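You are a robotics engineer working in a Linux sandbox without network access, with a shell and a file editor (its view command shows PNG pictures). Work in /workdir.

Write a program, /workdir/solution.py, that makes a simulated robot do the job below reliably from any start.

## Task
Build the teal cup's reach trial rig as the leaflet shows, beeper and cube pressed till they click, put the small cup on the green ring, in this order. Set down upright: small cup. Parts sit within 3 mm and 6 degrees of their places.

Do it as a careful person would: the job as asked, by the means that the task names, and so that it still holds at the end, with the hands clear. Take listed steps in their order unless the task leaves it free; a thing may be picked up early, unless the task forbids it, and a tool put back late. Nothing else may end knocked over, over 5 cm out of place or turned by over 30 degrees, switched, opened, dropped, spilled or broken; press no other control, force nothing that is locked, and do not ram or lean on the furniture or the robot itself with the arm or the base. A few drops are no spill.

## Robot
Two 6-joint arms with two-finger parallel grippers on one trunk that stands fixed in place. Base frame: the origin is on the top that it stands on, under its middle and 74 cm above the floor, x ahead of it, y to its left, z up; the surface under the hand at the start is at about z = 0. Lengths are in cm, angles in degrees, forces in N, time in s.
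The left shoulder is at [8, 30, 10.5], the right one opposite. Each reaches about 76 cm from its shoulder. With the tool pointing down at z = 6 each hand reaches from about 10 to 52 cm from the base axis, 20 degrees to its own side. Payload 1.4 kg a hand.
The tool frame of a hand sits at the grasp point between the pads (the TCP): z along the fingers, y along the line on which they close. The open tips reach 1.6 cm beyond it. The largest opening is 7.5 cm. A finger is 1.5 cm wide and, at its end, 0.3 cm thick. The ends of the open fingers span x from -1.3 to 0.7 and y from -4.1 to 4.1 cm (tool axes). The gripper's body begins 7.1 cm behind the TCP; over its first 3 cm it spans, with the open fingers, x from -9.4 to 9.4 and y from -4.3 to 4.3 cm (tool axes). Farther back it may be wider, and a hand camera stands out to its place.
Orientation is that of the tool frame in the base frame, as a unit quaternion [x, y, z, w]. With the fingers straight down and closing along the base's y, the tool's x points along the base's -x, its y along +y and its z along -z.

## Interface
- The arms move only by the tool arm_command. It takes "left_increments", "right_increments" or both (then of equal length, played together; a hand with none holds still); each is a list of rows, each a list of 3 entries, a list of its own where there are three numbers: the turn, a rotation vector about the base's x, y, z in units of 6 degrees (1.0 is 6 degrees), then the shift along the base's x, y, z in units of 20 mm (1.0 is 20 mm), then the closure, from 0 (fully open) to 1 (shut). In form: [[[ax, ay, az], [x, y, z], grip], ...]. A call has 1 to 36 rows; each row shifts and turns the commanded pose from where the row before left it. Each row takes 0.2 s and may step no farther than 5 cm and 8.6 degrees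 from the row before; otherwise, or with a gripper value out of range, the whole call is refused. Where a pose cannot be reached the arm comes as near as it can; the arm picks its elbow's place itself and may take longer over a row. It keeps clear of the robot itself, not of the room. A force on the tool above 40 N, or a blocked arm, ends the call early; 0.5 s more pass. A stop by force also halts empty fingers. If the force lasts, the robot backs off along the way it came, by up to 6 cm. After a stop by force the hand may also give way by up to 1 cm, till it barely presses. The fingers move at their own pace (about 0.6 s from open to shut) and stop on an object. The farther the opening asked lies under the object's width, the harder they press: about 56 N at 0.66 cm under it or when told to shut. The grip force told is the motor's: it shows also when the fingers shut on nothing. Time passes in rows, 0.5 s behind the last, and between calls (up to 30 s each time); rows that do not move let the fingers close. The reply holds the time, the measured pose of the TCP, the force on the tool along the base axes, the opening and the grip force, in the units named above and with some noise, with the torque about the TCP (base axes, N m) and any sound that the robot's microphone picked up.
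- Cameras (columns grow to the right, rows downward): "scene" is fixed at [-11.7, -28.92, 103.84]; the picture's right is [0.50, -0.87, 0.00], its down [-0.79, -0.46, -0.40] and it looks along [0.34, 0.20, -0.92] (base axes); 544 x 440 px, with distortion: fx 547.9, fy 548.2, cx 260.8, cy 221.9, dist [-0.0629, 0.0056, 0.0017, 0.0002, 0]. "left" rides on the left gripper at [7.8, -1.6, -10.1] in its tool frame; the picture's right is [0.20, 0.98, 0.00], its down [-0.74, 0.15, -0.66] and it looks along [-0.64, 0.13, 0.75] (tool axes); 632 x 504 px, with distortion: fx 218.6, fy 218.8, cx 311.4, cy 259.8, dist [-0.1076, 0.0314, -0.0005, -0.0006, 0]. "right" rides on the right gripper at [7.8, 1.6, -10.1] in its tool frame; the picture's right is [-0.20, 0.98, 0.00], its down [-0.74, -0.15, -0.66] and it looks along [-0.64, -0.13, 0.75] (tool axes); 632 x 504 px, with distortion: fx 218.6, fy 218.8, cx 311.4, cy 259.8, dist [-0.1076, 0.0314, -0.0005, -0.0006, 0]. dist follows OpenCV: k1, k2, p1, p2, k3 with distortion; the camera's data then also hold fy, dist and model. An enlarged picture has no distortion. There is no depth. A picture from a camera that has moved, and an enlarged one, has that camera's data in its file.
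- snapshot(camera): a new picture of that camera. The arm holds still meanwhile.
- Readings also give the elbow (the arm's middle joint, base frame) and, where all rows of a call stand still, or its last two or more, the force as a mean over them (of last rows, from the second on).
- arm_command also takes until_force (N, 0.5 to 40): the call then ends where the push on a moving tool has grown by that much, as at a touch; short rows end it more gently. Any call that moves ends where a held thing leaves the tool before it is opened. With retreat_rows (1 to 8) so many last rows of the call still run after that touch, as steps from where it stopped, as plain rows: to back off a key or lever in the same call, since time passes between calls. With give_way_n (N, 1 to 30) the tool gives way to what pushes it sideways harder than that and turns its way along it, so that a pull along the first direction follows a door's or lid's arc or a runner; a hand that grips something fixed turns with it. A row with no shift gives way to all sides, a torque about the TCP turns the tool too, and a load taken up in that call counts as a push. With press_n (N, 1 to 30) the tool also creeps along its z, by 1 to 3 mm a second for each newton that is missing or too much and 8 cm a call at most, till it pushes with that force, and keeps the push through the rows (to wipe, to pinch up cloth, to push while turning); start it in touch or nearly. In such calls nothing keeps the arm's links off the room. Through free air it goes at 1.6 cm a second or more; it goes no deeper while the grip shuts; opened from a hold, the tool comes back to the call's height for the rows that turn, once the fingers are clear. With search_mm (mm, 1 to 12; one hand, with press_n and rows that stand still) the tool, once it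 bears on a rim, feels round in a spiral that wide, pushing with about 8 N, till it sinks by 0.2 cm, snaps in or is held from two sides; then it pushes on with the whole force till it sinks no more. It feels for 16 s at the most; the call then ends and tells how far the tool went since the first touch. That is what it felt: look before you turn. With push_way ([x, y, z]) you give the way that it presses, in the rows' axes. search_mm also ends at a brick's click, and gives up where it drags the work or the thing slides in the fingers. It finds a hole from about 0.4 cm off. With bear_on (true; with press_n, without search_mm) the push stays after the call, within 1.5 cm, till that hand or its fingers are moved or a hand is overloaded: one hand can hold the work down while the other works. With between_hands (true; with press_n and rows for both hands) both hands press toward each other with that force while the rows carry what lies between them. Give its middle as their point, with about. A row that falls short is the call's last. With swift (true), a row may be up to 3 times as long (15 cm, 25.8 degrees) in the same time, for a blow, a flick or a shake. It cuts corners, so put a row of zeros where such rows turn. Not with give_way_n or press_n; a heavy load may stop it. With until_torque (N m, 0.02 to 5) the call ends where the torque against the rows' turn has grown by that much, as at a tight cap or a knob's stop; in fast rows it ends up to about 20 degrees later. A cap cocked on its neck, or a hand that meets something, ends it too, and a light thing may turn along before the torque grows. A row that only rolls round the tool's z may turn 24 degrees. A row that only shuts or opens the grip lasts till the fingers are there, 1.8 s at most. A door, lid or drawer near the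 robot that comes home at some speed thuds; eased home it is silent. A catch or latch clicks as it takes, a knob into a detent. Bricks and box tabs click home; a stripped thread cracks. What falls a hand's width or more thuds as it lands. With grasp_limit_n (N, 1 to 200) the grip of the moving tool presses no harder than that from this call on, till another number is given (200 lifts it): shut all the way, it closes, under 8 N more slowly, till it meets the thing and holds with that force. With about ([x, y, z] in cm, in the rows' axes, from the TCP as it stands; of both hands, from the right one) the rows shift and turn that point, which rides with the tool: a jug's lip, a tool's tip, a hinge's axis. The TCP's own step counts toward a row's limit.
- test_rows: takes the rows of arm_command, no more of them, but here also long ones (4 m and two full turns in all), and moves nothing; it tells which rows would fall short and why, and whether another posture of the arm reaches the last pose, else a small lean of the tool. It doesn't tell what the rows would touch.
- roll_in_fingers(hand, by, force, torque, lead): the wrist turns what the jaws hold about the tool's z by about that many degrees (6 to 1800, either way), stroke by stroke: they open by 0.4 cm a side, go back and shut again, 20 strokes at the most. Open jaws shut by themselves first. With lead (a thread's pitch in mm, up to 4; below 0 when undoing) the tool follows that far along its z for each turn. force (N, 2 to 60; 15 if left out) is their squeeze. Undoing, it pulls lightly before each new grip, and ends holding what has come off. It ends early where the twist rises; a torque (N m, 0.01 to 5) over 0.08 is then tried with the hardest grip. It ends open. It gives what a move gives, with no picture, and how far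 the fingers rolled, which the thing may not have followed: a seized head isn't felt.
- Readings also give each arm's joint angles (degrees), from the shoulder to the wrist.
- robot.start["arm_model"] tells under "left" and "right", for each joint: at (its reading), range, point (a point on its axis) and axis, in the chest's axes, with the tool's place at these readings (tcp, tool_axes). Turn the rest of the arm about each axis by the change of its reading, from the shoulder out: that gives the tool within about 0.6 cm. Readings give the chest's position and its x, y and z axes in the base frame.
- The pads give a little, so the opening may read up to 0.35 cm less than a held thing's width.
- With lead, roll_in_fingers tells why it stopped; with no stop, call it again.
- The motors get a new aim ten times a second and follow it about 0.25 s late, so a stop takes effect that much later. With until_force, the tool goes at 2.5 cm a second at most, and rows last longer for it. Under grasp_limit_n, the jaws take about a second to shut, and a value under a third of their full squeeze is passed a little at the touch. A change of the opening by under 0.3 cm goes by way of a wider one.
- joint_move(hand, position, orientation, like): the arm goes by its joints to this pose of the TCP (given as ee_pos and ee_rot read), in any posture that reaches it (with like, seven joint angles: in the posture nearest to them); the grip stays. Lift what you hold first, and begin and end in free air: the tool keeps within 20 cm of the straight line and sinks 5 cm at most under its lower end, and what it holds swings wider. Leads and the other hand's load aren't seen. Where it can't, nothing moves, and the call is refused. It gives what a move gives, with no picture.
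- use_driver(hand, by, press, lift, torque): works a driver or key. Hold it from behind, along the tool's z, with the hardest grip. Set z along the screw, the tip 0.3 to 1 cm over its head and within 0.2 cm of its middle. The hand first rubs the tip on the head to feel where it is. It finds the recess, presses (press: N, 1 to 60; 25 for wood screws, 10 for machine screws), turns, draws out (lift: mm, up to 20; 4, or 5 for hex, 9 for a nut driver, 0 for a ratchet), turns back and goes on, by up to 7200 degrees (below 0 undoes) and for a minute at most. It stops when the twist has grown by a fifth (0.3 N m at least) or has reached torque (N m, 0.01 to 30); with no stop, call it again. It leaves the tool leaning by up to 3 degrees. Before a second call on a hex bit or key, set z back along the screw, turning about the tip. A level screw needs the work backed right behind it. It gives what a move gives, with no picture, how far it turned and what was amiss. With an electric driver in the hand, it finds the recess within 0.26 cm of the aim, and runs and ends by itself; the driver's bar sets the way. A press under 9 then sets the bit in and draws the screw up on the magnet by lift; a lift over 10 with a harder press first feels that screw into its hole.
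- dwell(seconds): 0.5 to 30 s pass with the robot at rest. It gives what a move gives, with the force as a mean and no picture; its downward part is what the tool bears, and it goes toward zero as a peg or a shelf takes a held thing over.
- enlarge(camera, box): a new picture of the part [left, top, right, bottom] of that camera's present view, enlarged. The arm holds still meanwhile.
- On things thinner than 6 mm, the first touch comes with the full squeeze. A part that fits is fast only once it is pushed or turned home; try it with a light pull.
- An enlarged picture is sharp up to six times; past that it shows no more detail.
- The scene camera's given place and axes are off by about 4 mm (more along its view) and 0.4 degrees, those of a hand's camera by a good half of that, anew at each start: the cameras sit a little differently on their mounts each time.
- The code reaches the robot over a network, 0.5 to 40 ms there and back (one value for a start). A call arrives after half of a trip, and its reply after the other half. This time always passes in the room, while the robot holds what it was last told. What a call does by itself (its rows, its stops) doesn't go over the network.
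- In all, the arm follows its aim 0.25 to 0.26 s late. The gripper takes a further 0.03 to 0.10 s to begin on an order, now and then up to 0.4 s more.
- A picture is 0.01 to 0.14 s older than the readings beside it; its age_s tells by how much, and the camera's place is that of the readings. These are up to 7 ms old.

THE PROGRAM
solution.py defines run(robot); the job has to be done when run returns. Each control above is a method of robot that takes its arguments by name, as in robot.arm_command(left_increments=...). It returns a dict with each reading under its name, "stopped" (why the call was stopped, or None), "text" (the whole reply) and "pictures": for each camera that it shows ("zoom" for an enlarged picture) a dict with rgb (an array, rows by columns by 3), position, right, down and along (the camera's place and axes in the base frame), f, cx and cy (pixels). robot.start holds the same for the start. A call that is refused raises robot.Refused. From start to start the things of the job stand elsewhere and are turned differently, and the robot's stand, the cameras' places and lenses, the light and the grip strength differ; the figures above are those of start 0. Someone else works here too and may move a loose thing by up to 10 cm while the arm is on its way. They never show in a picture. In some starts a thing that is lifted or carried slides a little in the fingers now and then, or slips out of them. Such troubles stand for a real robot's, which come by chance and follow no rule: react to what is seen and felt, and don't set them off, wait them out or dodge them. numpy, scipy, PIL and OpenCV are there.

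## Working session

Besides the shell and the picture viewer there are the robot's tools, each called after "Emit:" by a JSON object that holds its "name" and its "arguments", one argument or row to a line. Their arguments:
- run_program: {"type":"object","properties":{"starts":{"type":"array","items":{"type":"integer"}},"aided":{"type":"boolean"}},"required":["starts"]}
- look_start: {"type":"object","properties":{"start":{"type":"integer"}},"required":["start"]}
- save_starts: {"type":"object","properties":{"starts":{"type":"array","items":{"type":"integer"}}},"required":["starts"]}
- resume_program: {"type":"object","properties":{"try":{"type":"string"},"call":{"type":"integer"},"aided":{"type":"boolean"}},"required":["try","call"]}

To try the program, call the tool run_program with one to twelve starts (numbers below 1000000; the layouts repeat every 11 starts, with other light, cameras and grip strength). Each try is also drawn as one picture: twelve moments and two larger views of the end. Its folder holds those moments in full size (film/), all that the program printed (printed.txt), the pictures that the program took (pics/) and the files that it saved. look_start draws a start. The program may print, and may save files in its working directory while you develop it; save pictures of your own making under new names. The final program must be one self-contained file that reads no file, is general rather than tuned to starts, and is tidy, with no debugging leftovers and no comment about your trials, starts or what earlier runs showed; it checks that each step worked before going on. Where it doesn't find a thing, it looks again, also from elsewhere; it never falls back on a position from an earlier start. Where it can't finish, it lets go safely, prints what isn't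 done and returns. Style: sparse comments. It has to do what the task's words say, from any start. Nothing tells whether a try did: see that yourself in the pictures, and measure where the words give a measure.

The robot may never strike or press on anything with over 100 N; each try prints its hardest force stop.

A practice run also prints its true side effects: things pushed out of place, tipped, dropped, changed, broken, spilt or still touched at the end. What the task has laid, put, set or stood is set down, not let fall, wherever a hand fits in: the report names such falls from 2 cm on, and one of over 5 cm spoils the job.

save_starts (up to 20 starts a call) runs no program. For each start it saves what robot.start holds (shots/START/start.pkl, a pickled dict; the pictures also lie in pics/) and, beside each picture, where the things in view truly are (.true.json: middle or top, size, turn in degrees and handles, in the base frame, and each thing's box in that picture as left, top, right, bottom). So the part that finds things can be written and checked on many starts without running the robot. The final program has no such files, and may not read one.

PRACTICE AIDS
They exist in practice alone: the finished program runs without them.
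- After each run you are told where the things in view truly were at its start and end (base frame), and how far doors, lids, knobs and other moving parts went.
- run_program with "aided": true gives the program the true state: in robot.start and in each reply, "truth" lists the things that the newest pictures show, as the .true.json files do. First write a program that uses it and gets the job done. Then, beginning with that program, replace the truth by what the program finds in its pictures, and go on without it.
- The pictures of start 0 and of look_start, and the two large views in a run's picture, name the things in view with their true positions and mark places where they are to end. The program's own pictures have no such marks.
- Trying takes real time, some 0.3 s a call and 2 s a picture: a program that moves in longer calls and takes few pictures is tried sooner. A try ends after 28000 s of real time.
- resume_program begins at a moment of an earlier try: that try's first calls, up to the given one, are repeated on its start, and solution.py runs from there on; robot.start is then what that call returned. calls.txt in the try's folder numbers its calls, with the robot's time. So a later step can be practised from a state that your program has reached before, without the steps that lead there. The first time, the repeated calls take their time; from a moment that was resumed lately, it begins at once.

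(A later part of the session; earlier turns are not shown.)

```bash
cd /workdir && cat src/d_arm.py src/e_world.py
```

```text
# ---------------------------------------------------------------- the arm

JOINTS = [0, 1, 3, 4, 5, 6]
TRAIL = np.array([0.16, 0.15, 0.45, 0.34, 0.33, 0.31])      # degrees by which friction lets a joint trail its command
SHOULDER_TRAIL = np.array([0, 0.06, 0, 0, 0, 0])            # and more for each N m on the shoulder
DROOP = np.array([0, 0, -0.3, 0.15, 0, 0])                  # degrees to be added to a command in any case
STIFFNESS = np.array([80, 80, 80, 10, 10, 10]) * DEG        # N m per degree
LOADS = np.triu(np.tile([1.3, 1.0, 0.5, 1.0], (4, 1))) * 0.0981

# What the readings don't show: joint offsets, sag per N m, the foot's place, and a remainder that changes with posture.
OFFSET, SAG, FOOT, REST = slice(0, 6), slice(6, 10), slice(10, 16), slice(16, 22)
ERROR_MEAN = np.r_[np.zeros(6), 0.05, -0.1, 0.6, 0.65, np.zeros(12)]
ERROR_SIGMA = np.r_[np.full(6, 2.0), 0.15, 0.2, 0.4, 0.5, spread(0.5, 0.7), spread(0.15, 0.35)]


def reading_pose(reply, hand="right"):
    T = frame(reply[hand + "_ee_pos"])
    T[:3, :3] = Rotation.from_quat(reply[hand + "_ee_rot"]).as_matrix()
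    return T


def increments(poses, closure):
    steps = twist_between(poses[:-1], poses[1:])
    return [[(step[3:] / DEG / 6).tolist(), (step[:3] / 2).tolist(), float(closure)] for step in steps]


class Kinematics:
    """Joint angles are in degrees, as read; all methods also take stacks of them."""

    def __init__(self, start):
        model, chest = start["arm_model"]["right"], np.array(start["chest position"])
        self.home = np.array(model["at"])[JOINTS]
        self.low, self.high = (np.array(model["range"])[JOINTS] + [1.2, -1.2]).T
        self.points, self.axes = np.array(model["point"])[JOINTS] + chest, np.array(model["axis"])[JOINTS]
        self.axes /= norm(self.axes)[:, None]
        self.tool = frame(np.array(model["tcp"]) + chest)
        self.tool[:3, :3] = Rotation.from_matrix(np.transpose(model["tool_axes"])).as_matrix()
        self.error = ERROR_MEAN.copy()

    def chain(self, q):
        """The joints' places and axes, and the tool's pose, as the robot reckons them."""
        links = np.zeros(q.shape + (4, 4)) + np.eye(4)
        links[..., :3, :3] = turn(self.axes * (q - self.home)[..., None] * DEG)
        links[..., :3, 3] = self.points - apply(links, self.points)
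        for j in range(1, 6):
            links[..., j, :, :] = links[..., j - 1, :, :] @ links[..., j, :, :]
        return apply(links, self.points), (links[..., :3, :3] @ self.axes[..., None])[..., 0], links[..., 5, :, :] @ self.tool

    def torque(self, q):
        """What the arm's weight puts on its four middle joints."""
        points, axes, T = self.chain(q)
        masses = np.concatenate([(points[..., 1:4, :] + points[..., 2:5, :]) / 2, apply(T, [-4, 0, -12])[..., None, :]], -2)
        levers = masses[..., None, :, :] - points[..., 1:5, None, :]
        return ((np.cross(UP, levers) * axes[..., 1:5, None, :]).sum(-1) * LOADS).sum(-1)

    def true_chain(self, q, error=None):
        """The joints' places and axes, and the tool's pose, where they really are."""
        error = self.error if error is None else error
        bent = q + error[..., OFFSET]
        bent[..., 1:5] += error[..., SAG] * self.torque(q)
        points, axes, T = self.chain(bent)
        foot = nudged(frame(self.points[0]), error[..., FOOT]) @ frame(-self.points[0])
        return apply(foot[..., None, :, :], points), axes @ np.swapaxes(foot[..., :3, :3], -1, -2), nudged(foot @ T, error[..., REST])

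    def pose(self, q, error=None):
        return self.true_chain(q, error)[2]

    @staticmethod
    def jacobian(points, axes, at):
        return np.swapaxes(np.concatenate([np.cross(axes, at[..., None, :] - points), axes], -1), -1, -2) * DEG

    def solve(self, targets, tip=(0, 0, 0), start=None):
        """Joint angles for tool poses, and how far they miss. Out of reach, the tool leans to keep its point tip in place."""
        shift = frame(tip)
        targets = targets @ shift
        if start is None:
            way = targets[..., :2, 3] - self.points[0, :2]
            bearing = np.arctan2(way[..., 1], way[..., 0]) / DEG
            yaw = np.arctan2(-targets[..., 0, 1], targets[..., 1, 1]) / DEG
            start = np.stack(np.broadcast_arrays(bearing, 20.0, 90.0, 70.0, 90.0, wrap(bearing - yaw)), -1)
        q = np.clip(start + np.zeros(targets.shape[:-2] + (6,)), self.low, self.high)
        weight = np.array([1, 1, 1, 2.5, 2.5, 6])
        for _ in range(25):
            points, axes, T = self.true_chain(q)
            miss = twist_between(T @ shift, targets)
            J = self.jacobian(points, axes, apply(T, tip)) * weight[:, None]
            push = ((miss * weight)[..., None] * J).sum(-2)
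            free = ~((q >= self.high) & (push > 0) | (q <= self.low) & (push < 0))
            J = J * free[..., None, :]
            step = np.linalg.solve(np.swapaxes(J, -1, -2) @ J + 1e-5 * np.eye(6), (push * free)[..., None])[..., 0]
            if np.abs(step).max() < 0.005:
                break
            q = np.clip(q + step / np.maximum(1, np.abs(step).max(-1, keepdims=True) / 20), self.low, self.high)
        return q, norm(miss[..., :3]) + 10 * norm(miss[..., 3:])


class Arm(Kinematics):
    """Moves the right arm, allowing for the friction in its soft joints."""

    SUBSETS = (np.arange(1, 64)[:, None] >> np.arange(6)) & 1

    def __init__(self, robot):
        super().__init__(robot.start)
        self.robot, self.closure, self.clicked, self.snags = robot, 0.0, False, []
        self.read(robot.start)
        self.aim, self.bias = self.q.copy(), DROOP

    def read(self, reply):
        """Joint angles from all the rounded readings together."""
        q = np.array(reply["right_joint angles"])[JOINTS]
        points, axes, T = self.chain(q)
        noise = spread(0.012, 0.06)
        J = self.jacobian(points, axes, T[:3, 3]) / noise[:, None]
        self.q = q + np.linalg.solve(J.T @ J + np.eye(6) / 0.035 ** 2, J.T @ (twist_between(T, reading_pose(reply)) / noise))
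        self.opening = reply["right_grip_width"]
        self.stopped = reply.get("stopped") or ("out of reach" if "out of reach" in reply.get("text", "") else None)
        self.clicked |= any(word in str(reply.get("heard")) for word in ("snap", "click"))

    @property
    def now(self):
        return self.pose(self.q)

    def command(self, aims, stride=3.0, rests=1, **options):
        """Leads the commanded joint angles through aims."""
        rows = [self.aim]
        for aim in aims:
            between = self.chain(np.linspace(rows[-1], aim, 9))[2]
            steps = twist_between(between[:-1], between[1:])
            count = np.ceil(8 * max(norm(steps[:, :3]).max() / stride, norm(steps[:, 3:]).max() / DEG / min(7.5, 2.5 * stride), 1e-6))
            rows.extend(np.linspace(rows[-1], aim, int(count) + 1)[1:])
        rows = np.array(rows + rows[-1:] * rests)
        for first in range(0, len(rows) - 1, 36):
            part = rows[first:first + 37]
            self.read(self.robot.arm_command(right_increments=increments(self.chain(part)[2], self.closure), **options))
            self.aim = part[-1]
            if self.stopped:
                self.aim = self.q + self.bias
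                return

    def follow(self, path, stride=3.0, free=True, rests=1, learning=0.6):
        """Moves through joint angles, with each command far enough ahead to overcome friction."""
        path = np.clip(path, self.low, self.high)
        steps = np.diff(np.vstack([self.q, path]), axis=0)
        leads = np.sign(steps) * (np.abs(steps) > 0.02) * (TRAIL + SHOULDER_TRAIL * np.abs(self.torque(path)[:, :1]))
        self.command(path + self.bias + leads, stride, rests)
        if not free:
            return
        self.bias = self.bias + learning * np.clip(path[-1] - self.q, -1, 1) * (leads[-1] != 0)
        if self.stopped or np.abs(self.bias).max() > 2 or norm(twist_between(self.now, self.pose(path[-1]))[:3]) > 1.5:
            self.snag()

    def snag(self):
        self.snags.append(self.q)
        self.bias = DROOP
        raise Trouble(f"the arm was held up ({self.stopped or 'it fell short'})")

    def back_off(self, height):
        """Rises into free air, where the readings tell anew what the motors are aiming at."""
        self.straight(raised(self.now, height), stride=1.0, free=False)
        self.aim = self.q + self.bias

    def straight(self, target, tip=(0, 0, 0), stride=1.5, free=True):
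        """Moves the tool's point tip along a straight line."""
        start = self.now @ frame(tip)
        twist = twist_between(start, target @ frame(tip))
        count = int(np.ceil(max(norm(twist[:3]) / stride, norm(twist[3:]) / DEG / 4, 1e-6)))
        shares = np.r_[0.05 / max(norm(twist[:3]), 0.5), np.arange(1, count + 1) / count]
        poses = nudged(start, shares[:, None] * twist) @ inverse(frame(tip))
        self.follow(self.solve(poses, tip, self.q)[0], 1.2 * stride, free)

    def nudge(self, target, tip, tolerance, free=True):
        """One step toward a nearby pose by the fewest joints that will do, since each joint that slips adds scatter."""
        points, axes, T = self.true_chain(self.q)
        miss = twist_between(T @ frame(tip), target @ frame(tip)) / tolerance
        J = self.jacobian(points, axes, apply(T, tip)) / tolerance[:, None] * self.SUBSETS[:, None]
        steps = np.linalg.solve(np.swapaxes(J, 1, 2) @ J + 0.05 * np.eye(6), (miss @ J)[..., None])[..., 0]
        steps = np.clip(self.q + steps, self.low, self.high) * self.SUBSETS - self.q * self.SUBSETS
        cost = norm(miss - (J @ steps[..., None])[..., 0]) ** 2 + 0.07 ** 2 * (J ** 2).sum((1, 2))
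        self.follow([self.q + steps[cost.argmin()]], 0.5, free, rests=3, learning=0.35)

    def settle(self, target, tip, tolerance, tries=7):
        """Works the tool to within tolerance of a nearby pose, or of the nearest that it can reach."""
        target = self.pose(self.solve(target, tip, self.q)[0])
        for attempt in range(tries + 1):
            miss = norm(twist_between(self.now @ frame(tip), target @ frame(tip)) / tolerance)
            if miss < 1 + 0.1 * attempt or attempt == tries or self.clicked:
                return
            self.nudge(target, tip, tolerance)

    def push(self, force, tip, seconds=0.4):
        """Bears on what the tool's point tip touches with that force, and with none in other directions."""
        points, axes, T = self.true_chain(self.q)
        torque = np.asarray(force) @ self.jacobian(points, axes, apply(T, tip))[:3] / DEG / 100
        aim = np.clip(self.q + self.bias + torque / STIFFNESS, self.low - 1, self.high + 1)
        self.command([aim], 1.0, int(seconds / 0.2))

    def jaws(self, opening, **options):
        self.closure = np.clip(1 - opening / 7.5, 0, 1)
        self.command([], rests=2, **options)


# ---------------------------------------------------------------- what is where

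ANCHORS = {"base": slice(22, 25), "board": slice(25, 28)}
PLANAR = [0, 1, 5]
WORK_AREA = np.array([[7.0, -75.0], [41.0, 28.0]])
IN_HAND = spread([0.15, 0.03, 0.15], [0.3, 1.5, 0.3])
ENOUGH = dict(base=0.5, board=0.0, beeper=0.4, post=0.35, screen=0.4, rail=0.4, cube=0.35, cup=0.25)
CONVINCING = 0.2
RESTS = dict(beeper=(0, 180, 90), post=(0, 90), cube=(0, 90), cup=(0, 90))     # tilts at which a part may come to lie
SAME_OUTLINE = dict(beeper=[(180, 0)], cup=[(180, 0)], cube=[(180, 0), (90, 0), (90, 90), (90, 180), (90, 270)])


def about(thing, pivot):
    """The matrix that turns twists about a pivot into twists about a thing's origin."""
    return np.block([[np.eye(3), np.cross(pivot - thing.place, np.eye(3)).T], [np.zeros((3, 3)), np.eye(3)]])


def planar(shift, yaw):
    return spread([shift, shift, 0], [0, 0, yaw])


class World:
    """The things on the table and the arm's errors, kept up to date by a Kalman filter on fits to hand camera pictures."""

    def __init__(self, robot, arm):
        self.robot, self.arm = robot, arm
        self.things, self.held, self.grip = {}, None, None
        self.covariance = np.diag(np.r_[ERROR_SIGMA, np.full(6, 1e-4)] ** 2)
        self.last_q, self.views = arm.q, [View(robot.start["pictures"]["right"])]
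        self.eye = inverse(reading_pose(robot.start)) @ self.views[0].told

    @property
    def camera(self):
        return self.arm.now @ self.eye

    def calibrate(self, views):
        """Finds where the camera really sits on the hand, from the fingers in its pictures."""
        tool, solids = tool_frame((0, 0, 50)), hand_shape(self.arm.opening, paint="dark")
        fingers = Thing("fingers", tool, solids[:2] + solids[3:5] + solids[6:])
        fit = Fit(views, tool @ self.eye, [fingers], [fingers], {"camera": np.diag(spread(0.2, 0.2))}, {}).search().refine()
        if fit.support(fingers)[0] > 0.3:
            self.eye = inverse(tool) @ fit.camera

    def take(self, thing, grasp):
        """The pads centre a thing and square it; only within their plane does it keep its offset from the grasp."""
        offset = twist_between(inverse(grasp), inverse(self.arm.now) @ thing.pose)
        thing.carrier, self.held, self.grip = "camera", thing, nudged(inverse(grasp), offset * [1, 0, 1, 0, 1, 0])

    def leave(self, carrier=None):
        self.carry()
        self.held.carrier, self.held = carrier, None

    def carry(self):
        if self.held:
            self.held.pose = self.arm.now @ self.grip

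    def put(self, thing, pose):
        for rider in self.things.values():
            if rider.carrier is thing:
                rider.pose = pose @ inverse(thing.pose) @ rider.pose
        thing.pose = pose

    def unsettle(self, name, shift, yaw):
        self.covariance[ANCHORS[name], ANCHORS[name]] += np.diag(planar(shift, yaw)[PLANAR] ** 2)

    def ground(self, place, inset=0.0):
        for name, top in (("board", BOARD_TOP), ("base", PLATE_TOP)):
            under = self.things.get(name)
            if under and (np.abs(apply(inverse(under.pose), place)[:2]) < under.high[:2] - inset).all():
                return top
        return 0.0

    def standing(self, thing):
        return frame((*thing.centre[:2], self.ground(thing.centre)), yaw_of(thing.pose))

    def snapshot(self):
        kept = 0.97 * np.exp(-norm(self.arm.q - self.last_q) / 30)
        self.arm.error[REST] *= kept
        self.covariance[REST] *= kept
        self.covariance[:, REST] *= kept
        self.covariance[REST, REST] += np.diag((1 - kept ** 2) * ERROR_SIGMA[REST] ** 2)
        self.last_q, self.views = self.arm.q, [View(self.robot.snapshot(camera="right")["pictures"]["right"])]

    def enlarge(self, points):
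        """Adds an enlarged picture of these points to the latest snapshot."""
        view = self.views[0]
        pixels = np.clip(view.project(apply(inverse(self.camera), points)), 0, view.size)
        low, high = pixels.min(0), pixels.max(0)
        size = view.size * np.clip(((high - low + 24) / view.size).max(), 0.2, 0.7)
        corner = np.clip((low + high - size) / 2, 0, view.size - size)
        reply = self.robot.enlarge(camera="right", box=[int(v) for v in (*corner, *(corner + size))])
        self.views.append(View(reply["pictures"]["zoom"]))

    def hand(self):
        return Thing("hand", self.arm.now, hand_shape(self.arm.opening, 0.08), "camera")

    def fit(self, used, own):
        """A fit to the latest pictures, ready to be run, with the filter's doubts as its shared errors."""
        self.carry()
        root = np.linalg.cholesky(self.covariance + 1e-12 * np.eye(28))
        probes = self.arm.pose(np.tile(self.arm.q, (22, 1)), self.arm.error + 1e-4 * np.eye(22)) @ self.eye
        shared = {"camera": twist_between(self.camera, probes).T / 1e-4 @ root[:22]}
        shared.update({self.things[name]: np.eye(6)[:, PLANAR] @ root[rows] for name, rows in ANCHORS.items() if name in self.things})
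        fit = Fit(self.views, self.camera, [*self.things.values(), self.hand()], used, shared, own)
        fit.root = root
        return fit

    def accept(self, fit):
        self.arm.error = self.arm.error + fit.root[:22] @ fit.state[:28]
        self.arm.error[REST] += twist_between(self.arm.now, fit.camera @ inverse(self.eye))
        self.covariance = fit.root @ np.linalg.inv(fit.information)[:28, :28] @ fit.root.T
        if self.held:
            self.grip = inverse(self.arm.now) @ self.held.pose

    @staticmethod
    def margin(fit, thing, taken=None):
        """By how much the pictures show more of a thing than is needed to believe in it."""
        share, count = fit.support(thing, taken)
        return share - ENOUGH[thing.kind] if count > 8 else -1.0

    def confirm(self, needed, own, helpers=(), wider=None, search=True):
        """Refits things near where they should be, with the wider doubts too if the match is poor.

        If the pictures don't bear them out, nothing is changed and the answer is False.
        """
        best = 0.0, None, None
        for doubts in [own, {**own, **wider}] if wider else [own]:
            fit = self.fit([*needed, *helpers], doubts)
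            fit = fit.search().refine() if search else fit.refine((8, 5, 3, 2))
            margin = min(self.margin(fit, thing) for thing in needed)
            if margin > best[0]:
                best = margin + 0.05, fit, fit.state
            fit.undo()
            if margin > CONVINCING:
                break
        _, fit, state = best
        if fit:
            fit.set(state)
            self.accept(fit)
        return fit is not None

    def take_bearings(self, without=None):
        """Corrects the camera's pose by the things that are still where they were."""
        marks = [t for t in self.things.values() if t is not self.held and t.kind != "cup"]
        marks = [t for t in marks if without is None or without not in (t, t.carrier)]
        fit = self.fit(marks, {t: planar(0.05, 0.3) for t in marks if t.kind not in ANCHORS}).search().refine()
        share, count = np.transpose([fit.support(t) for t in marks])
        if share @ count > 0.45 * max(count.sum(), 40):
            self.accept(fit)
        else:
            fit.undo()

    def in_hand(self, scale=1.0):
        """The ways in which the held thing may have shifted between the pads."""
        self.carry()
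        return about(self.held, self.arm.now[:3, 3]) @ np.kron(np.eye(2), self.arm.now[:3, :3]) * IN_HAND * scale

    def follow_slide(self):
        """Finds in the latest snapshot how far the held thing has slid down between the pads."""
        first, down, results = self.grip, self.arm.now[2, :3] * [-1, 0, -1], []
        for slide in 0.3 * np.arange(-1, 11):
            self.grip = frame(slide * down) @ first
            fit = self.fit([self.held], {self.held: self.in_hand(0.8)}).refine((4, 2))
            share, count = fit.support(self.held)
            results.append((share * (count > 8) - 0.04 * (slide != 0), slide))
        share, slide = max(results)
        self.grip = frame(slide * down * (share > 0.7 * ENOUGH[self.held.kind])) @ first
        self.carry()

    def gap_under(self, thing, pose):
        return min(point[2] - self.ground(point, 0.4) for point in apply(pose, hull_points(thing)))

    def grounded(self, thing, pose):
        """The pose at which a thing looks the same in the snapshot, and rests on what is beneath it."""
        ray = apply(pose, thing.middle) - self.camera[:3, 3]
        return frame(-ray * self.gap_under(thing, pose) / ray[2]) @ pose

    def tell_faces(self, thing):
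        """Tries the other ways in which a thing may lie with much the same outline. True if another face is up."""
        options, results = [(thing.pose, 4.0), (self.grounded(thing, thing.levelled()), 0.5)], []
        for k, way in enumerate([(0, 0)] + SAME_OUTLINE.get(thing.kind, [])):
            for pose, tilt in options:
                thing.pose = pose @ thing.tipped(*way)
                doubt = about(thing, thing.centre) * spread([0.3, 0.3, 0.1 + tilt / 20], [tilt, tilt, 4])
                share, count = self.fit([thing], {thing: doubt}).search().refine((9, 5, 3, 2)).support(thing)
                results.append(((share - ENOUGH[thing.kind] + 0.02 * (k == 0) - 0.01 * tilt) * count, k > 0, thing.pose))
        _, other, thing.pose = max(results, key=lambda result: result[0])
        return other

    def guesses(self, thing, group, area, others):
        """Poses of a thing that the colours in the snapshot suggest, the likeliest first."""
        flat = [t for t in others if t.kind in ANCHORS]
        maps, found = paint_maps(self.views[0], self.camera, [t for t in others if t not in flat] + [self.hand()], flat), []
        height, tilt = PLATE_TOP * (thing.kind not in ANCHORS), 22 * thing.strayed
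        bounds = np.c_[area, [0, height], [-tilt, tilt], [-tilt, tilt], [-180, 180]]
        for rest in map(thing.at_rest, RESTS.get(thing.kind, [0]) if thing.strayed else [0]):
            at_origin = [Thing(t.name, rest @ inverse(thing.pose) @ t.pose) for t in group]
            for score, move in likely_poses(self.views[0], self.camera, maps, at_origin, *bounds, 5):
                found.append((score, self.grounded(thing, move @ rest) if height else move))
        return [pose for _, pose in sorted(found, key=lambda pair: -pair[0])]

    def seek(self, thing, group=None, reach=np.inf):
        """Searches the snapshot, within reach of its last place, for a thing or for the group of things that stand on it."""
        group, area = group or [thing], np.clip(thing.centre[:2] + [[-reach], [reach]], *WORK_AREA)
        poses, covariance = {t: t.pose for t in self.things.values()}, self.covariance.copy()
        others = [t for t in poses if t not in group and thing not in (t, t.carrier)]
        own, least, taken = {t: planar(0.1, 0.5) for t in group if t is not thing}, 0.1, None
        if thing.kind in ANCHORS:
            self.unsettle(thing.name, 0.8, 3.0)
            least = 0.0
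        elif thing.strayed:
            taken = KDTree(Outline(self.views[0], self.camera, others, range(len(others)), 1.5).pixels)
        best = -1.0, None, None
        for pose in self.guesses(thing, group, area, others):
            self.put(thing, pose)
            if thing.kind not in ANCHORS:
                own[thing] = about(thing, thing.centre) * (spread([0.6, 0.6, 0.4], [5, 5, 7]) if thing.strayed else planar(0.8, 6))
            fit = self.fit(group + [thing], own).search().refine()
            margins = np.array([self.margin(fit, t, taken) for t in group])
            if (margins > least).mean() > 0.5 and np.median(margins) > best[0]:
                best = np.median(margins), fit, fit.state
            for t, old in poses.items():
                t.pose = old
            if best[0] > CONVINCING:
                break
        _, fit, state = best
        if not fit:
            self.covariance = covariance
            return False
        fit.set(state)
        self.accept(fit)
        return True
```

```bash
cd /workdir && cat src/f_plan.py; sed -n 1,260p src/g_job.py
```

```text
# ---------------------------------------------------------------- keeping clear

ROUND = ("beeper", "cup")
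# Middle and half sizes of what is not surveyed: the table, its far side, and the robot's own mast and feet.
FIXTURES = [((0, 0, -5), (200, 200, 5)), ((60, 0, 0), (19, 200, 8)), ((65, 0, 0), (20, 200, 27)),
            ((0, 0, 0), (2, 2, 90)), ((0, 0, 0), (5.5, 5.5, 3)),
            ((6, -30, 0), (4.5, 4.5, 12)), ((6, -30, 0), (5.5, 12, 4)), ((6, 30, 0), (6, 6, 40))]
UPPER_ARM_RADIUS = 3.6


def hand_balls(opening):
    """The gripper and its camera as balls in the tool frame: x, y, z, radius."""
    balls = [(x, y, -7.7, 1.6) for x in (-8.5, -5.9, -3.1, -0.5) for y in (-3, 0, 3)]
    balls += [(-8, 0, -10, 2.2), (-4.4, 0, -11, 3.4), (-4.4, 0, -14, 3.6), (-4.4, 0, -17.5, 4.0)]
    balls += [(8.4, 1.7, -10.8, 2.6), (4.5, 1.2, -11.2, 1.2), (2.3, 0.8, -11.4, 1.2), (0, 0.5, -11.7, 1.2)]
    for z in (1.35, 0.4, -0.8, -2.0, -3.2, -4.4, -5.8):
        front, inner, outer = (np.interp(-z, -FINGER[:, 0], FINGER[:, k]) for k in (1, 3, 4))
        radius = max(0.25, (outer - inner) / 2)
        heel = np.interp(z, (-4.8, 1.56), (-9.9, -0.5))
        balls += [(x, side * (opening / 2 + inner + radius), z, radius) for side in (-1, 1)
                  for x in np.linspace(front - radius, heel + radius, int((front - heel) / 1.6) + 2)]
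    return np.array(balls)


def hull_points(thing):
    counts = np.ceil((thing.high - thing.low) / 1.8).astype(int) + 1
    points = np.stack(np.meshgrid(*map(np.linspace, thing.low, thing.high, counts)), -1).reshape(-1, 3)
    points = points[((points == thing.low) | (points == thing.high)).any(1)]
    if thing.kind in ROUND:
        points[:, :2] /= np.maximum(1, norm(points[:, :2]) / thing.high[0])[:, None]
    return points


class Planner:
    def __init__(self, arm, world):
        self.arm, self.world = arm, world

    def boxes(self, without):
        """Obstacles as boxes: frames, half sizes and the rounding of their upright edges."""
        boxes = [(frame(middle), half, 0) for middle, half in FIXTURES]
        for thing in self.world.things.values():
            if thing is not self.world.held and thing is not without:
                for part in thing.solids if thing.kind in ANCHORS else [thing]:
                    low, high = (thing.low, thing.high) if part is thing else (part.corners.min(0), part.corners.max(0))
                    rounded = thing.kind in ROUND or isinstance(part, Tube)
                    boxes.append((thing.pose @ frame((low + high) / 2), (high - low) / 2, rounded * (high - low)[0] / 2))
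        return [np.array(column, np.float32) for column in zip(*boxes)]

    def clearances(self, q, opening, without=None):
        """For a stack of postures, how far the arm and what it holds stay from each obstacle."""
        balls = hand_balls(opening)
        if self.world.held:
            load = apply(self.world.grip, hull_points(self.world.held))
            balls = np.vstack([balls, np.c_[load, np.zeros(len(load))]])
        points, _, T = self.arm.true_chain(q)
        links = np.concatenate([np.linspace(points[:, 2], points[:, 3], 6, axis=1), points[:, 4:5]], 1)
        centres = np.concatenate([apply(T[:, None], balls[:, :3]), links], 1).astype(np.float32)
        radii = np.r_[balls[:, 3], np.full(links.shape[1], 3.8)]
        gaps = []
        for pose, half, rounding in zip(*self.boxes(without)):
            out = np.abs((centres - pose[:3, 3]) @ pose[:3, :3]) - half
            side = np.hypot(*np.maximum(out[..., :2] + rounding, 0).T).T - rounding + np.minimum(out[..., :2].max(-1) + rounding, 0)
            gap = np.hypot(np.maximum(side, 0), np.maximum(out[..., 2], 0)) + np.minimum(np.maximum(side, out[..., 2]), 0)
            gaps.append((gap - radii).min(1))
        upper_arm, out = points[:, 2:3] - points[:, 1:2], centres[:, :len(balls)] - points[:, 1:2]
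        along = np.clip((out * upper_arm).sum(-1) / norm(upper_arm) ** 2, 0, 1)
        gaps.append((norm(out - along[..., None] * upper_arm) - UPPER_ARM_RADIUS - balls[:, 3]).min(1))
        return np.transpose(gaps)

    def rate(self, poses, opening, tip=(0, 0, 0), without=None, wary=False):
        """Postures for tool poses, and a cost for falling short, nearing a joint's limit or crowding something.

        If wary, it also wants a way out upward, an elbow that is not tightly folded, and more room from the fixtures.
        """
        q, miss = self.arm.solve(poses, tip)
        margin = np.minimum(q - self.arm.low, self.arm.high - q)
        gaps = self.clearances(q.reshape(-1, 6), opening, without).reshape(miss.shape + (-1,))
        cost = 3 * miss + (np.maximum(1 - margin / 8, 0) ** 2).sum(-1)
        cost += (np.maximum(1.3 - gaps, 0) ** 2).sum(-1) + 20 * np.maximum(0.15 - gaps, 0).max(-1)
        cost += sum(2 * np.exp(-(norm(q - snag) / 20) ** 2) for snag in self.arm.snags)
        if wary:
            cost += self.arm.solve(raised(poses, 5), start=q)[1] + np.maximum(q[..., 2] - 130, 0) / 3
            cost += np.maximum(3.5 - gaps[..., 1:len(FIXTURES)], 0).max(-1)
        return q, cost

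    def route(self, goal, opening):
        """Joint angles that lead to goal clear of everything: straight there if possible, else by one or two detours."""
        start = self.arm.q
        gaps = self.clearances(np.array([start, goal]), opening)
        if gaps[1].min() < -0.5:
            raise Trouble("there is no room for the hand")
        needed = np.minimum(gaps.min(0), 1.8) - 0.2

        def shortfall(path):
            ends = np.vstack([start, path])
            samples = np.vstack([np.linspace(a, b, int(np.abs(b - a).max() / 2) + 3) for a, b in zip(ends, ends[1:])])
            return (needed - self.clearances(samples, opening)).max()

        best = shortfall([goal]), [goal]
        if best[0] <= 0:
            return best[1]
        random = np.random.default_rng(4)
        shares = np.sort(random.choice([0, 0, 0.25, 0.5, 0.75, 1, 1], (400, 2)), axis=1)
        poses = self.arm.pose(start + shares[..., None] * (goal - start))
        scale = random.uniform(0.1, 1, (400, 1, 1))
        shifts = (random.normal(size=(400, 1, 6)) + 0.4 * random.normal(size=(400, 2, 6))) * scale * spread([7, 7, 0], [0, 0, 15])
        shifts[..., 2] = np.maximum(random.uniform(8, 27, (400, 1)) - poses[..., 2, 3], 0)
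        vias, _ = self.arm.solve(nudged(poses, shifts), start=start + shares[..., None] * (goal - start))
        paths = np.concatenate([vias, np.tile(goal, (400, 1, 1))], 1)
        free = (self.clearances(vias.reshape(-1, 6), opening) >= needed).all(1).reshape(-1, 2).all(1)
        length = norm(np.diff(paths, axis=1, prepend=np.tile(start, (400, 1, 1)))).sum(1)
        for path in paths[free][np.argsort(length[free])]:
            best = min(best, (shortfall(path), path), key=lambda pair: pair[0])
            if best[0] <= 0:
                break
        if best[0] > 0.7:
            raise Trouble("no clear way was found for the arm")
        return best[1]

    def viewpoints(self, spot):
        """Postures from which the hand camera looks down on a spot, best first and each from another side."""
        poses = np.array([tool_frame((0, 0, height + spot[2] / 2), yaw, lean)
                          for yaw in range(-90, 121, 30) for lean in (-10, 0, 15, 30, 45) for height in (17.5, 21)])
        eyes, rays = apply(poses, self.world.eye[:3, 3]) - spot[2] * UP, poses[:, :3, :3] @ np.array([-0.2, 0, 1])
        poses[:, :2, 3] = spot[:2] - (eyes - rays * eyes[:, 2:] / rays[:, 2:])[:, :2]
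        q, cost = self.rate(poses, self.arm.opening)
        cost = (cost + norm(q - self.arm.q) / 150 + norm(rays[:, :2]) + 0.5 * np.abs(poses[:, 0, 1])).reshape(8, -1)
        q = q.reshape(8, -1, 6)[np.arange(8), cost.argmin(1)]
        return q[np.argsort(cost.min(1))]

    def free_spots(self, thing, count=12):
        """Level places between the things of the job with the most room round them."""
        places = np.array([t.place for t in self.world.things.values() if t is not thing])
        grid = np.stack(np.meshgrid(np.arange(14, 31), np.arange(places[:, 1].min(), places[:, 1].max()), [0]), -1).reshape(-1, 3)
        around = (norm(thing.high[:2]) + 1) * np.array([(0, 0, 0), (1, 0, 0), (0, 1, 0), (-1, 0, 0), (0, -1, 0)])
        heights = np.array([[self.world.ground(point) for point in spot + around] for spot in grid])
        grid = (grid + heights[:, :1] * UP)[np.ptp(heights, axis=1) == 0]
        room = np.full(len(grid), np.inf)
        for pose, half, _ in zip(*self.boxes(thing)):
            gap = norm(np.maximum(np.abs(apply(inverse(pose), grid)) - half, 0)[:, :2])
            room = np.minimum(room, np.where(pose[2, 3] + half[2] > grid[:, 2] + 0.1, gap, np.inf))
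        spots = []
        for spot in grid[np.argsort(-room)][:(room > norm(around[1])).sum()]:
            if len(spots) < count and all(norm(spot - other) > 5 for other in spots):
                spots.append(spot)
        return spots


# ---------------------------------------------------------------- the job

@dataclass
class Part:
    grip_height: float      # of the pads above the underside
    width: float            # between the pads
    leans: tuple            # of the hand, the best liked first
    period: int             # the turn after which the part looks the same
    lift: float             # that frees it from where it stands
    slide: float            # between the pads that calls for a new grip; none for parts that would topple outside a holder
    entry: float            # the height over its place at which it meets its seat
    force: float            # that brings it home; none if it is just set down
    clicks: bool = False
    squeeze: float = 200


PARTS = dict(
    beeper=Part(2.55, 3.92, (0, 10, -10), 15, 2.5, 0.7, 0.6, 10, clicks=True),
    post=Part(7.6, 2.0, (25, 15, 35, 5, -5), 90, 3.0, np.inf, 2.2, 10),
    screen=Part(5.0, 0.45, (15, 25, 5, -5, 35), 180, 3.2, np.inf, 8.8, 5),
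    rail=Part(2.05, 2.85, (10, 0, 20, -10, 30), 180, 3.0, 0.7, 1.03, 12),
    cube=Part(2.3, 3.6, (15, 25, 5, 35, -5), 90, 3.0, 1.2, 1.2, 10, clicks=True),
    cup=Part(5.6, 6.6, (20, 30, 10, 0, 40, -10), 15, 3.5, 1.2, 0.55, 0, squeeze=18))
SURVEY = np.array([[22, y, 0] for y in (-30, -2, -52, 14)], float)
CLEAR = 3.5                 # the height of the grasp point over a part at which the fingertips are well clear of it
TURNING = 0.55              # the cost of mounting a part turned against the way it lies in the kit


class Job:
    def __init__(self, robot):
        self.robot, self.arm = robot, Arm(robot)
        self.world = World(robot, self.arm)
        self.planner, self.things = Planner(self.arm, self.world), self.world.things
        self.sockets, self.done, self.troubled = {}, [], False
        self.origin = None              # pose and carrier of the held part before it was picked up
        self.rest = None                # where it is to be set down, if it is being righted
        self.turn = None                # how it is to be turned on its seat
        self.doubted = np.zeros(3)      # where a part was last unclear from close up, and was looked at again

    # ---- moving and looking

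    def park_left_arm(self):
        start = reading_pose(self.robot.start, "left")
        shoulder = frame((6, 30, 0))
        poses = [raised(start, 3 * k) for k in range(2)]
        poses += [shoulder @ frame(yaw=5 * k) @ inverse(shoulder) @ poses[-1] for k in range(1, 8)]
        self.robot.arm_command(left_increments=increments(np.array(poses), 0))

    def travel(self, q, opening=None):
        if opening is not None:
            self.arm.closure = 1 - opening / 7.5
        self.arm.follow(self.planner.route(q, max(self.arm.opening, opening or 0)))

    def look_at(self, spot, rank):
        self.travel(self.planner.viewpoints(spot)[rank])
        self.world.snapshot()

    def survey(self):
        """Finds the base, the board with the parts on it, and the cup."""
        world = self.world
        first = world.views[0]
        for rank in range(3):
            for spot in SURVEY:
                self.look_at(spot, rank)
                if first:
                    world.calibrate([first, world.views[0]])
                    first = None
                self.recognise()
                if all(name in self.things for name in ("base", "board", "cup")):
                    return
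        raise Lost("not found: " + ", ".join(name for name in ("base", "board", "cup") if name not in self.things))

    def recognise(self):
        if "base" in self.things:
            self.world.confirm([self.things["base"]], {})
        for name in ("base", "board", "cup"):
            if name not in self.things:
                thing = Thing(name, frame((0, 0, 0)))
                parts = [Thing(n, frame((*at, BOARD_TOP)), carrier=thing) for n, at in KIT.items()] if name == "board" else []
                self.things.update({t.name: t for t in [thing] + parts})
                if not self.world.seek(thing, [part for part in parts if part.kind != "post"]):
                    for t in [thing] + parts:
                        del self.things[t.name]

    def find(self, thing):
        """Looks for a thing that isn't where it was: in the latest picture first, then from other places."""
        thing.carrier, thing.strayed = None, thing.kind not in ANCHORS
        looks = [(thing.centre, rank) for rank in range(3)] + [(spot, 0) for spot in SURVEY]
        while True:
            self.world.take_bearings(thing)
            if self.world.seek(thing, reach=13) or self.world.seek(thing):
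                return
            if not looks:
                raise Lost(f"the {thing.name} was not found")
            self.look_at(*looks.pop(0))

    def see_loose(self, thing):
        """Measures a part in the latest snapshot. False if it turned out to be elsewhere, or another way up."""
        world = self.world
        helpers = [t for t in self.things.values() if t is not thing and norm(t.place - thing.place) < 22 and t.kind != "cup"]
        own = {t: planar(0.05, 0.3) for t in helpers if t.kind not in ANCHORS}
        height, tilt = (0.2, 2.0) if thing.strayed else (0.03, 1.0 if thing.kind in ("post", "screen") else 0.3)
        pivot = thing.centre if thing.strayed else thing.place
        own[thing] = about(thing, pivot) * spread([0.3, 0.3, height], [tilt, tilt, 2.0])
        if world.confirm([thing], own, helpers, {thing: own[thing] * [3.5, 3.5, 2.5, 2.5, 2.5, 2.5]}):
            world.enlarge(apply(thing.pose, hull_points(thing)))
            if thing.strayed and world.tell_faces(thing):
                return False
            if world.confirm([thing], {**own, thing: own[thing] * 0.4}, helpers, search=False) or not thing.strayed:
                if thing.strayed and world.gap_under(thing, thing.pose) < 0.2:
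                    thing.pose = world.grounded(thing, thing.pose)
                return True
        self.find(thing)
        return False

    def examine(self, thing):
        """Finds out from above how a part lies that has fallen or been moved."""
        for rank in (0, 0, 1, 2, 3):
            self.look_at(thing.centre, rank)
            if self.see_loose(thing):
                break
        else:
            raise Trouble(f"the {thing.name} was not seen clearly")
        standing = self.world.standing(thing)
        if tilt_of(thing.pose) < 3 and norm(standing[:3, 3] - thing.place) < 0.35:
            thing.pose, thing.strayed = standing, False

    def see_held(self):
        """Measures the part in the hand, which may have slid."""
        world, held = self.world, self.world.held
        self.keep_hold()
        world.snapshot()
        world.follow_slide()
        return world.confirm([held], {held: world.in_hand()}, wider={held: world.in_hand(4)})

    def see_seat(self):
        """Measures the held part against the rig. False if the base had to be looked for elsewhere."""
        world, base, held = self.world, self.things["base"], self.world.held
        if not self.see_held():
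            raise Trouble(f"the {held.name} is not seen in the hand")
        own = {t: self.play(t) for t in self.mounted}
        if not world.confirm([base], {**own, held: world.in_hand(0.5)}, [held, *self.mounted]):
            self.find(base)
            return False
        foot = hull_points(held)
        foot = foot[foot[:, 2] < 2.5]
        world.enlarge(np.vstack([apply(held.pose, foot), apply(raised(held.pose, -2), foot)]))
        world.confirm([base, held], {**own, held: world.in_hand(0.6)}, self.mounted, search=False)
        return True

    @property
    def mounted(self):
        return [thing for thing in self.things.values() if thing.carrier is self.things["base"]]

    @staticmethod
    def play(thing):
        """How a mounted part may sit."""
        if thing.kind == "cup":
            return spread([0.15, 0.15, 0.01], 0.1)
        return spread(0.03, [0.6, 0.6, 1.0]) if thing.kind == "post" else spread([0.1, 0.1, 0.05], 0.5)

    # ---- where the parts belong

    def seat(self, thing):
        base = self.things["base"].pose
        if thing.kind in ("beeper", "cup"):
            return base @ frame((*(BEEPER_SEAT if thing.kind == "beeper" else CUP_SEAT), PLATE_TOP))
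        if thing.kind == "post":
            return base @ frame((self.sockets[thing.name] * POST_X, POST_Y, PLATE_TOP))
        if thing.kind == "cube":
            return self.things["rail"].pose @ frame((0, 0, 1.8))
        left, right = (apply(self.things[name].pose, POST_LENGTH * UP) for name in sorted(self.sockets, key=self.sockets.get))
        return frame((left + right) / 2 - PARTS[thing.kind].entry * UP, np.arctan2(*(right - left)[1::-1]) / DEG)

    # ---- picking up

    def choose_grasp(self, thing):
        """The tool's pose in the part's frame that suits both where it stands and where it goes."""
        part, seat = PARTS[thing.kind], self.seat(thing)
        grasps = np.array([[tool_frame((0, 0, part.grip_height), yaw, lean) @ frame((0.2, 0, 0))
                            for yaw in range(0, 360, part.period)] for lean in part.leans])
        opening, top = min(7.5, part.width + 2), thing.high[2] - part.grip_height + CLEAR
        q, there = self.planner.rate(thing.pose @ grasps, opening)
        there += 0.3 * self.planner.rate(raised(thing.pose, max(top, part.lift)) @ grasps, opening)[1]
        seated, here = self.planner.rate(seat @ grasps, opening - 0.6, without=thing)
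        here += self.planner.rate(raised(seat, part.entry + 0.3) @ grasps, part.width, without=thing)[1]
        cost = there[:, :, None] + here[:, None, :] + np.abs(q[:, :, None, 5] - seated[:, None, :, 5]) / 300
        cost += (np.abs(q[..., 5]) / 300 + 0.15 * np.arange(len(part.leans))[:, None])[..., None]
        cost += TURNING * (thing.kind not in ROUND) * (1 - np.eye(grasps.shape[1]))
        lean, yaw, _ = np.unravel_index(cost.argmin(), cost.shape)
        return grasps[lean, yaw]

    def choose_righting(self, thing):
        """A grasp on a fallen part, and a pose on a free spot that is a quarter turn nearer to upright.

        Where there is no room to lean the hand, the part is first moved into the open as it lies.
        """
        part, rate = PARTS[thing.kind], partial(self.planner.rate, wary=True)
        opening, is_post = min(7.5, part.width + 2), thing.kind == "post"
        likes = np.array([thing.pose @ thing.tipped(end) @ frame(yaw=yaw)
                          for end in ((0, 180) if is_post else (0,)) for yaw in range(0, 360, part.period)])
        likes = likes[(np.abs(likes[:, 2, 1]) < np.abs(likes[:, 2, 1]).min() + 0.15) & (likes[:, 2, 0] < 0.15)]
        short = frame((0, 0, min(0, thing.middle[2] - 2, thing.high[0] - 2)))
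        grasps = np.array([tool_frame(thing.middle, yaw, lean) @ short for yaw in (0, 180) for lean in range(-180, 180, 4)])
        picks = likes[:, None] @ grasps
        there = np.full(picks.shape[:2], np.inf)
        there[picks[..., 2, 2] < -0.6] = rate(picks[picks[..., 2, 2] < -0.6], opening)[1]
        places = np.array([frame(spot, yaw) for spot in self.planner.free_spots(thing) for yaw in range(0, 360, 30)])
        spares = np.array((0,) if is_post else (0, 8, 16))      # degrees that the part tips by itself when let go

        def downward(tilt, limit=0.4):
            return (thing.at_rest(tilt) @ grasps)[:, 2, 2] < -limit

        lying, best = 180 if tilt_of(thing.pose) > 135 and not is_post else 90, (25.0, None, None, None)
        in_the_open = self.rest is not None and norm(apply(self.rest, thing.middle) - thing.centre) < 1.5
        for tilt, penalty in ((lying - 90, 0), (lying, 12 if in_the_open else 5)):
            if tilt and penalty < best[0]:
                later = grasps[downward(tilt, 0.6) & downward(tilt - 90 + spares[-1])][::2]
                penalty += rate((places @ thing.at_rest(tilt))[:, None] @ later, opening, without=thing)[1].min(1)[:, None]
            rests = places[:, None] @ np.array([thing.at_rest(tilt + spare) for spare in spares])
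            pick_cost = np.where(downward(tilt + spares[-1]), there.min(0), np.inf)
            for k in np.argsort(pick_cost)[:20]:
                if pick_cost[k] + np.min(penalty) + 1 < best[0]:
                    cost = pick_cost[k] + rate(rests @ grasps[k], opening, without=thing)[1] + spares / 10 + penalty
                    if cost.min() < best[0]:
                        best = cost.min(), likes[there[:, k].argmin()], grasps[k], rests.reshape(-1, 4, 4)[cost.argmin()]
        _, like, grasp, rest = best
        if like is None:
            raise Lost(f"the {thing.name} lies where the hand cannot get at it")
        thing.pose = like
        return grasp, rest

    def scout(self, thing):
        """Looks at a part from high over its grasp, to learn the arm's errors there before the fingers come near."""
        self.travel(self.arm.solve(raised(thing.pose @ self.choose_grasp(thing), 11))[0])
        self.world.snapshot()
        self.world.take_bearings()

    def close_in(self, thing, grasp):
        """Brings the open fingers round a part. False if it wasn't where it had been seen."""
        arm, world = self.arm, self.world
        tolerance = spread([0.1, 0.1, 0.12], [0.8, 0.8, 1.0])

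        def target(height=0.0):
            return raised(thing.pose if tilt_of(thing.pose) > 7 else frame(thing.place, yaw_of(thing.pose)), height) @ grasp

        above, expected = thing.top + CLEAR - target()[2, 3], thing.centre
        self.travel(arm.solve(target(above))[0], min(7.5, PARTS[thing.kind].width + 2.2))
        world.snapshot()
        if not self.see_loose(thing) or norm(thing.centre - expected) > 1.0:
            return False
        arm.straight(target(above - 1.4))
        arm.settle(target(above - 1.4), (0, 0, 0), 2 * tolerance, 3)
        arm.straight(target())
        world.snapshot()
        doubt = about(thing, thing.centre) * spread(0.2, 1.5) if thing.strayed else planar(0.15, 1.0)
        if not world.confirm([thing], {thing: doubt}, [self.things["board"]]) and norm(thing.centre - self.doubted) > 0.5:
            self.doubted = thing.centre
```

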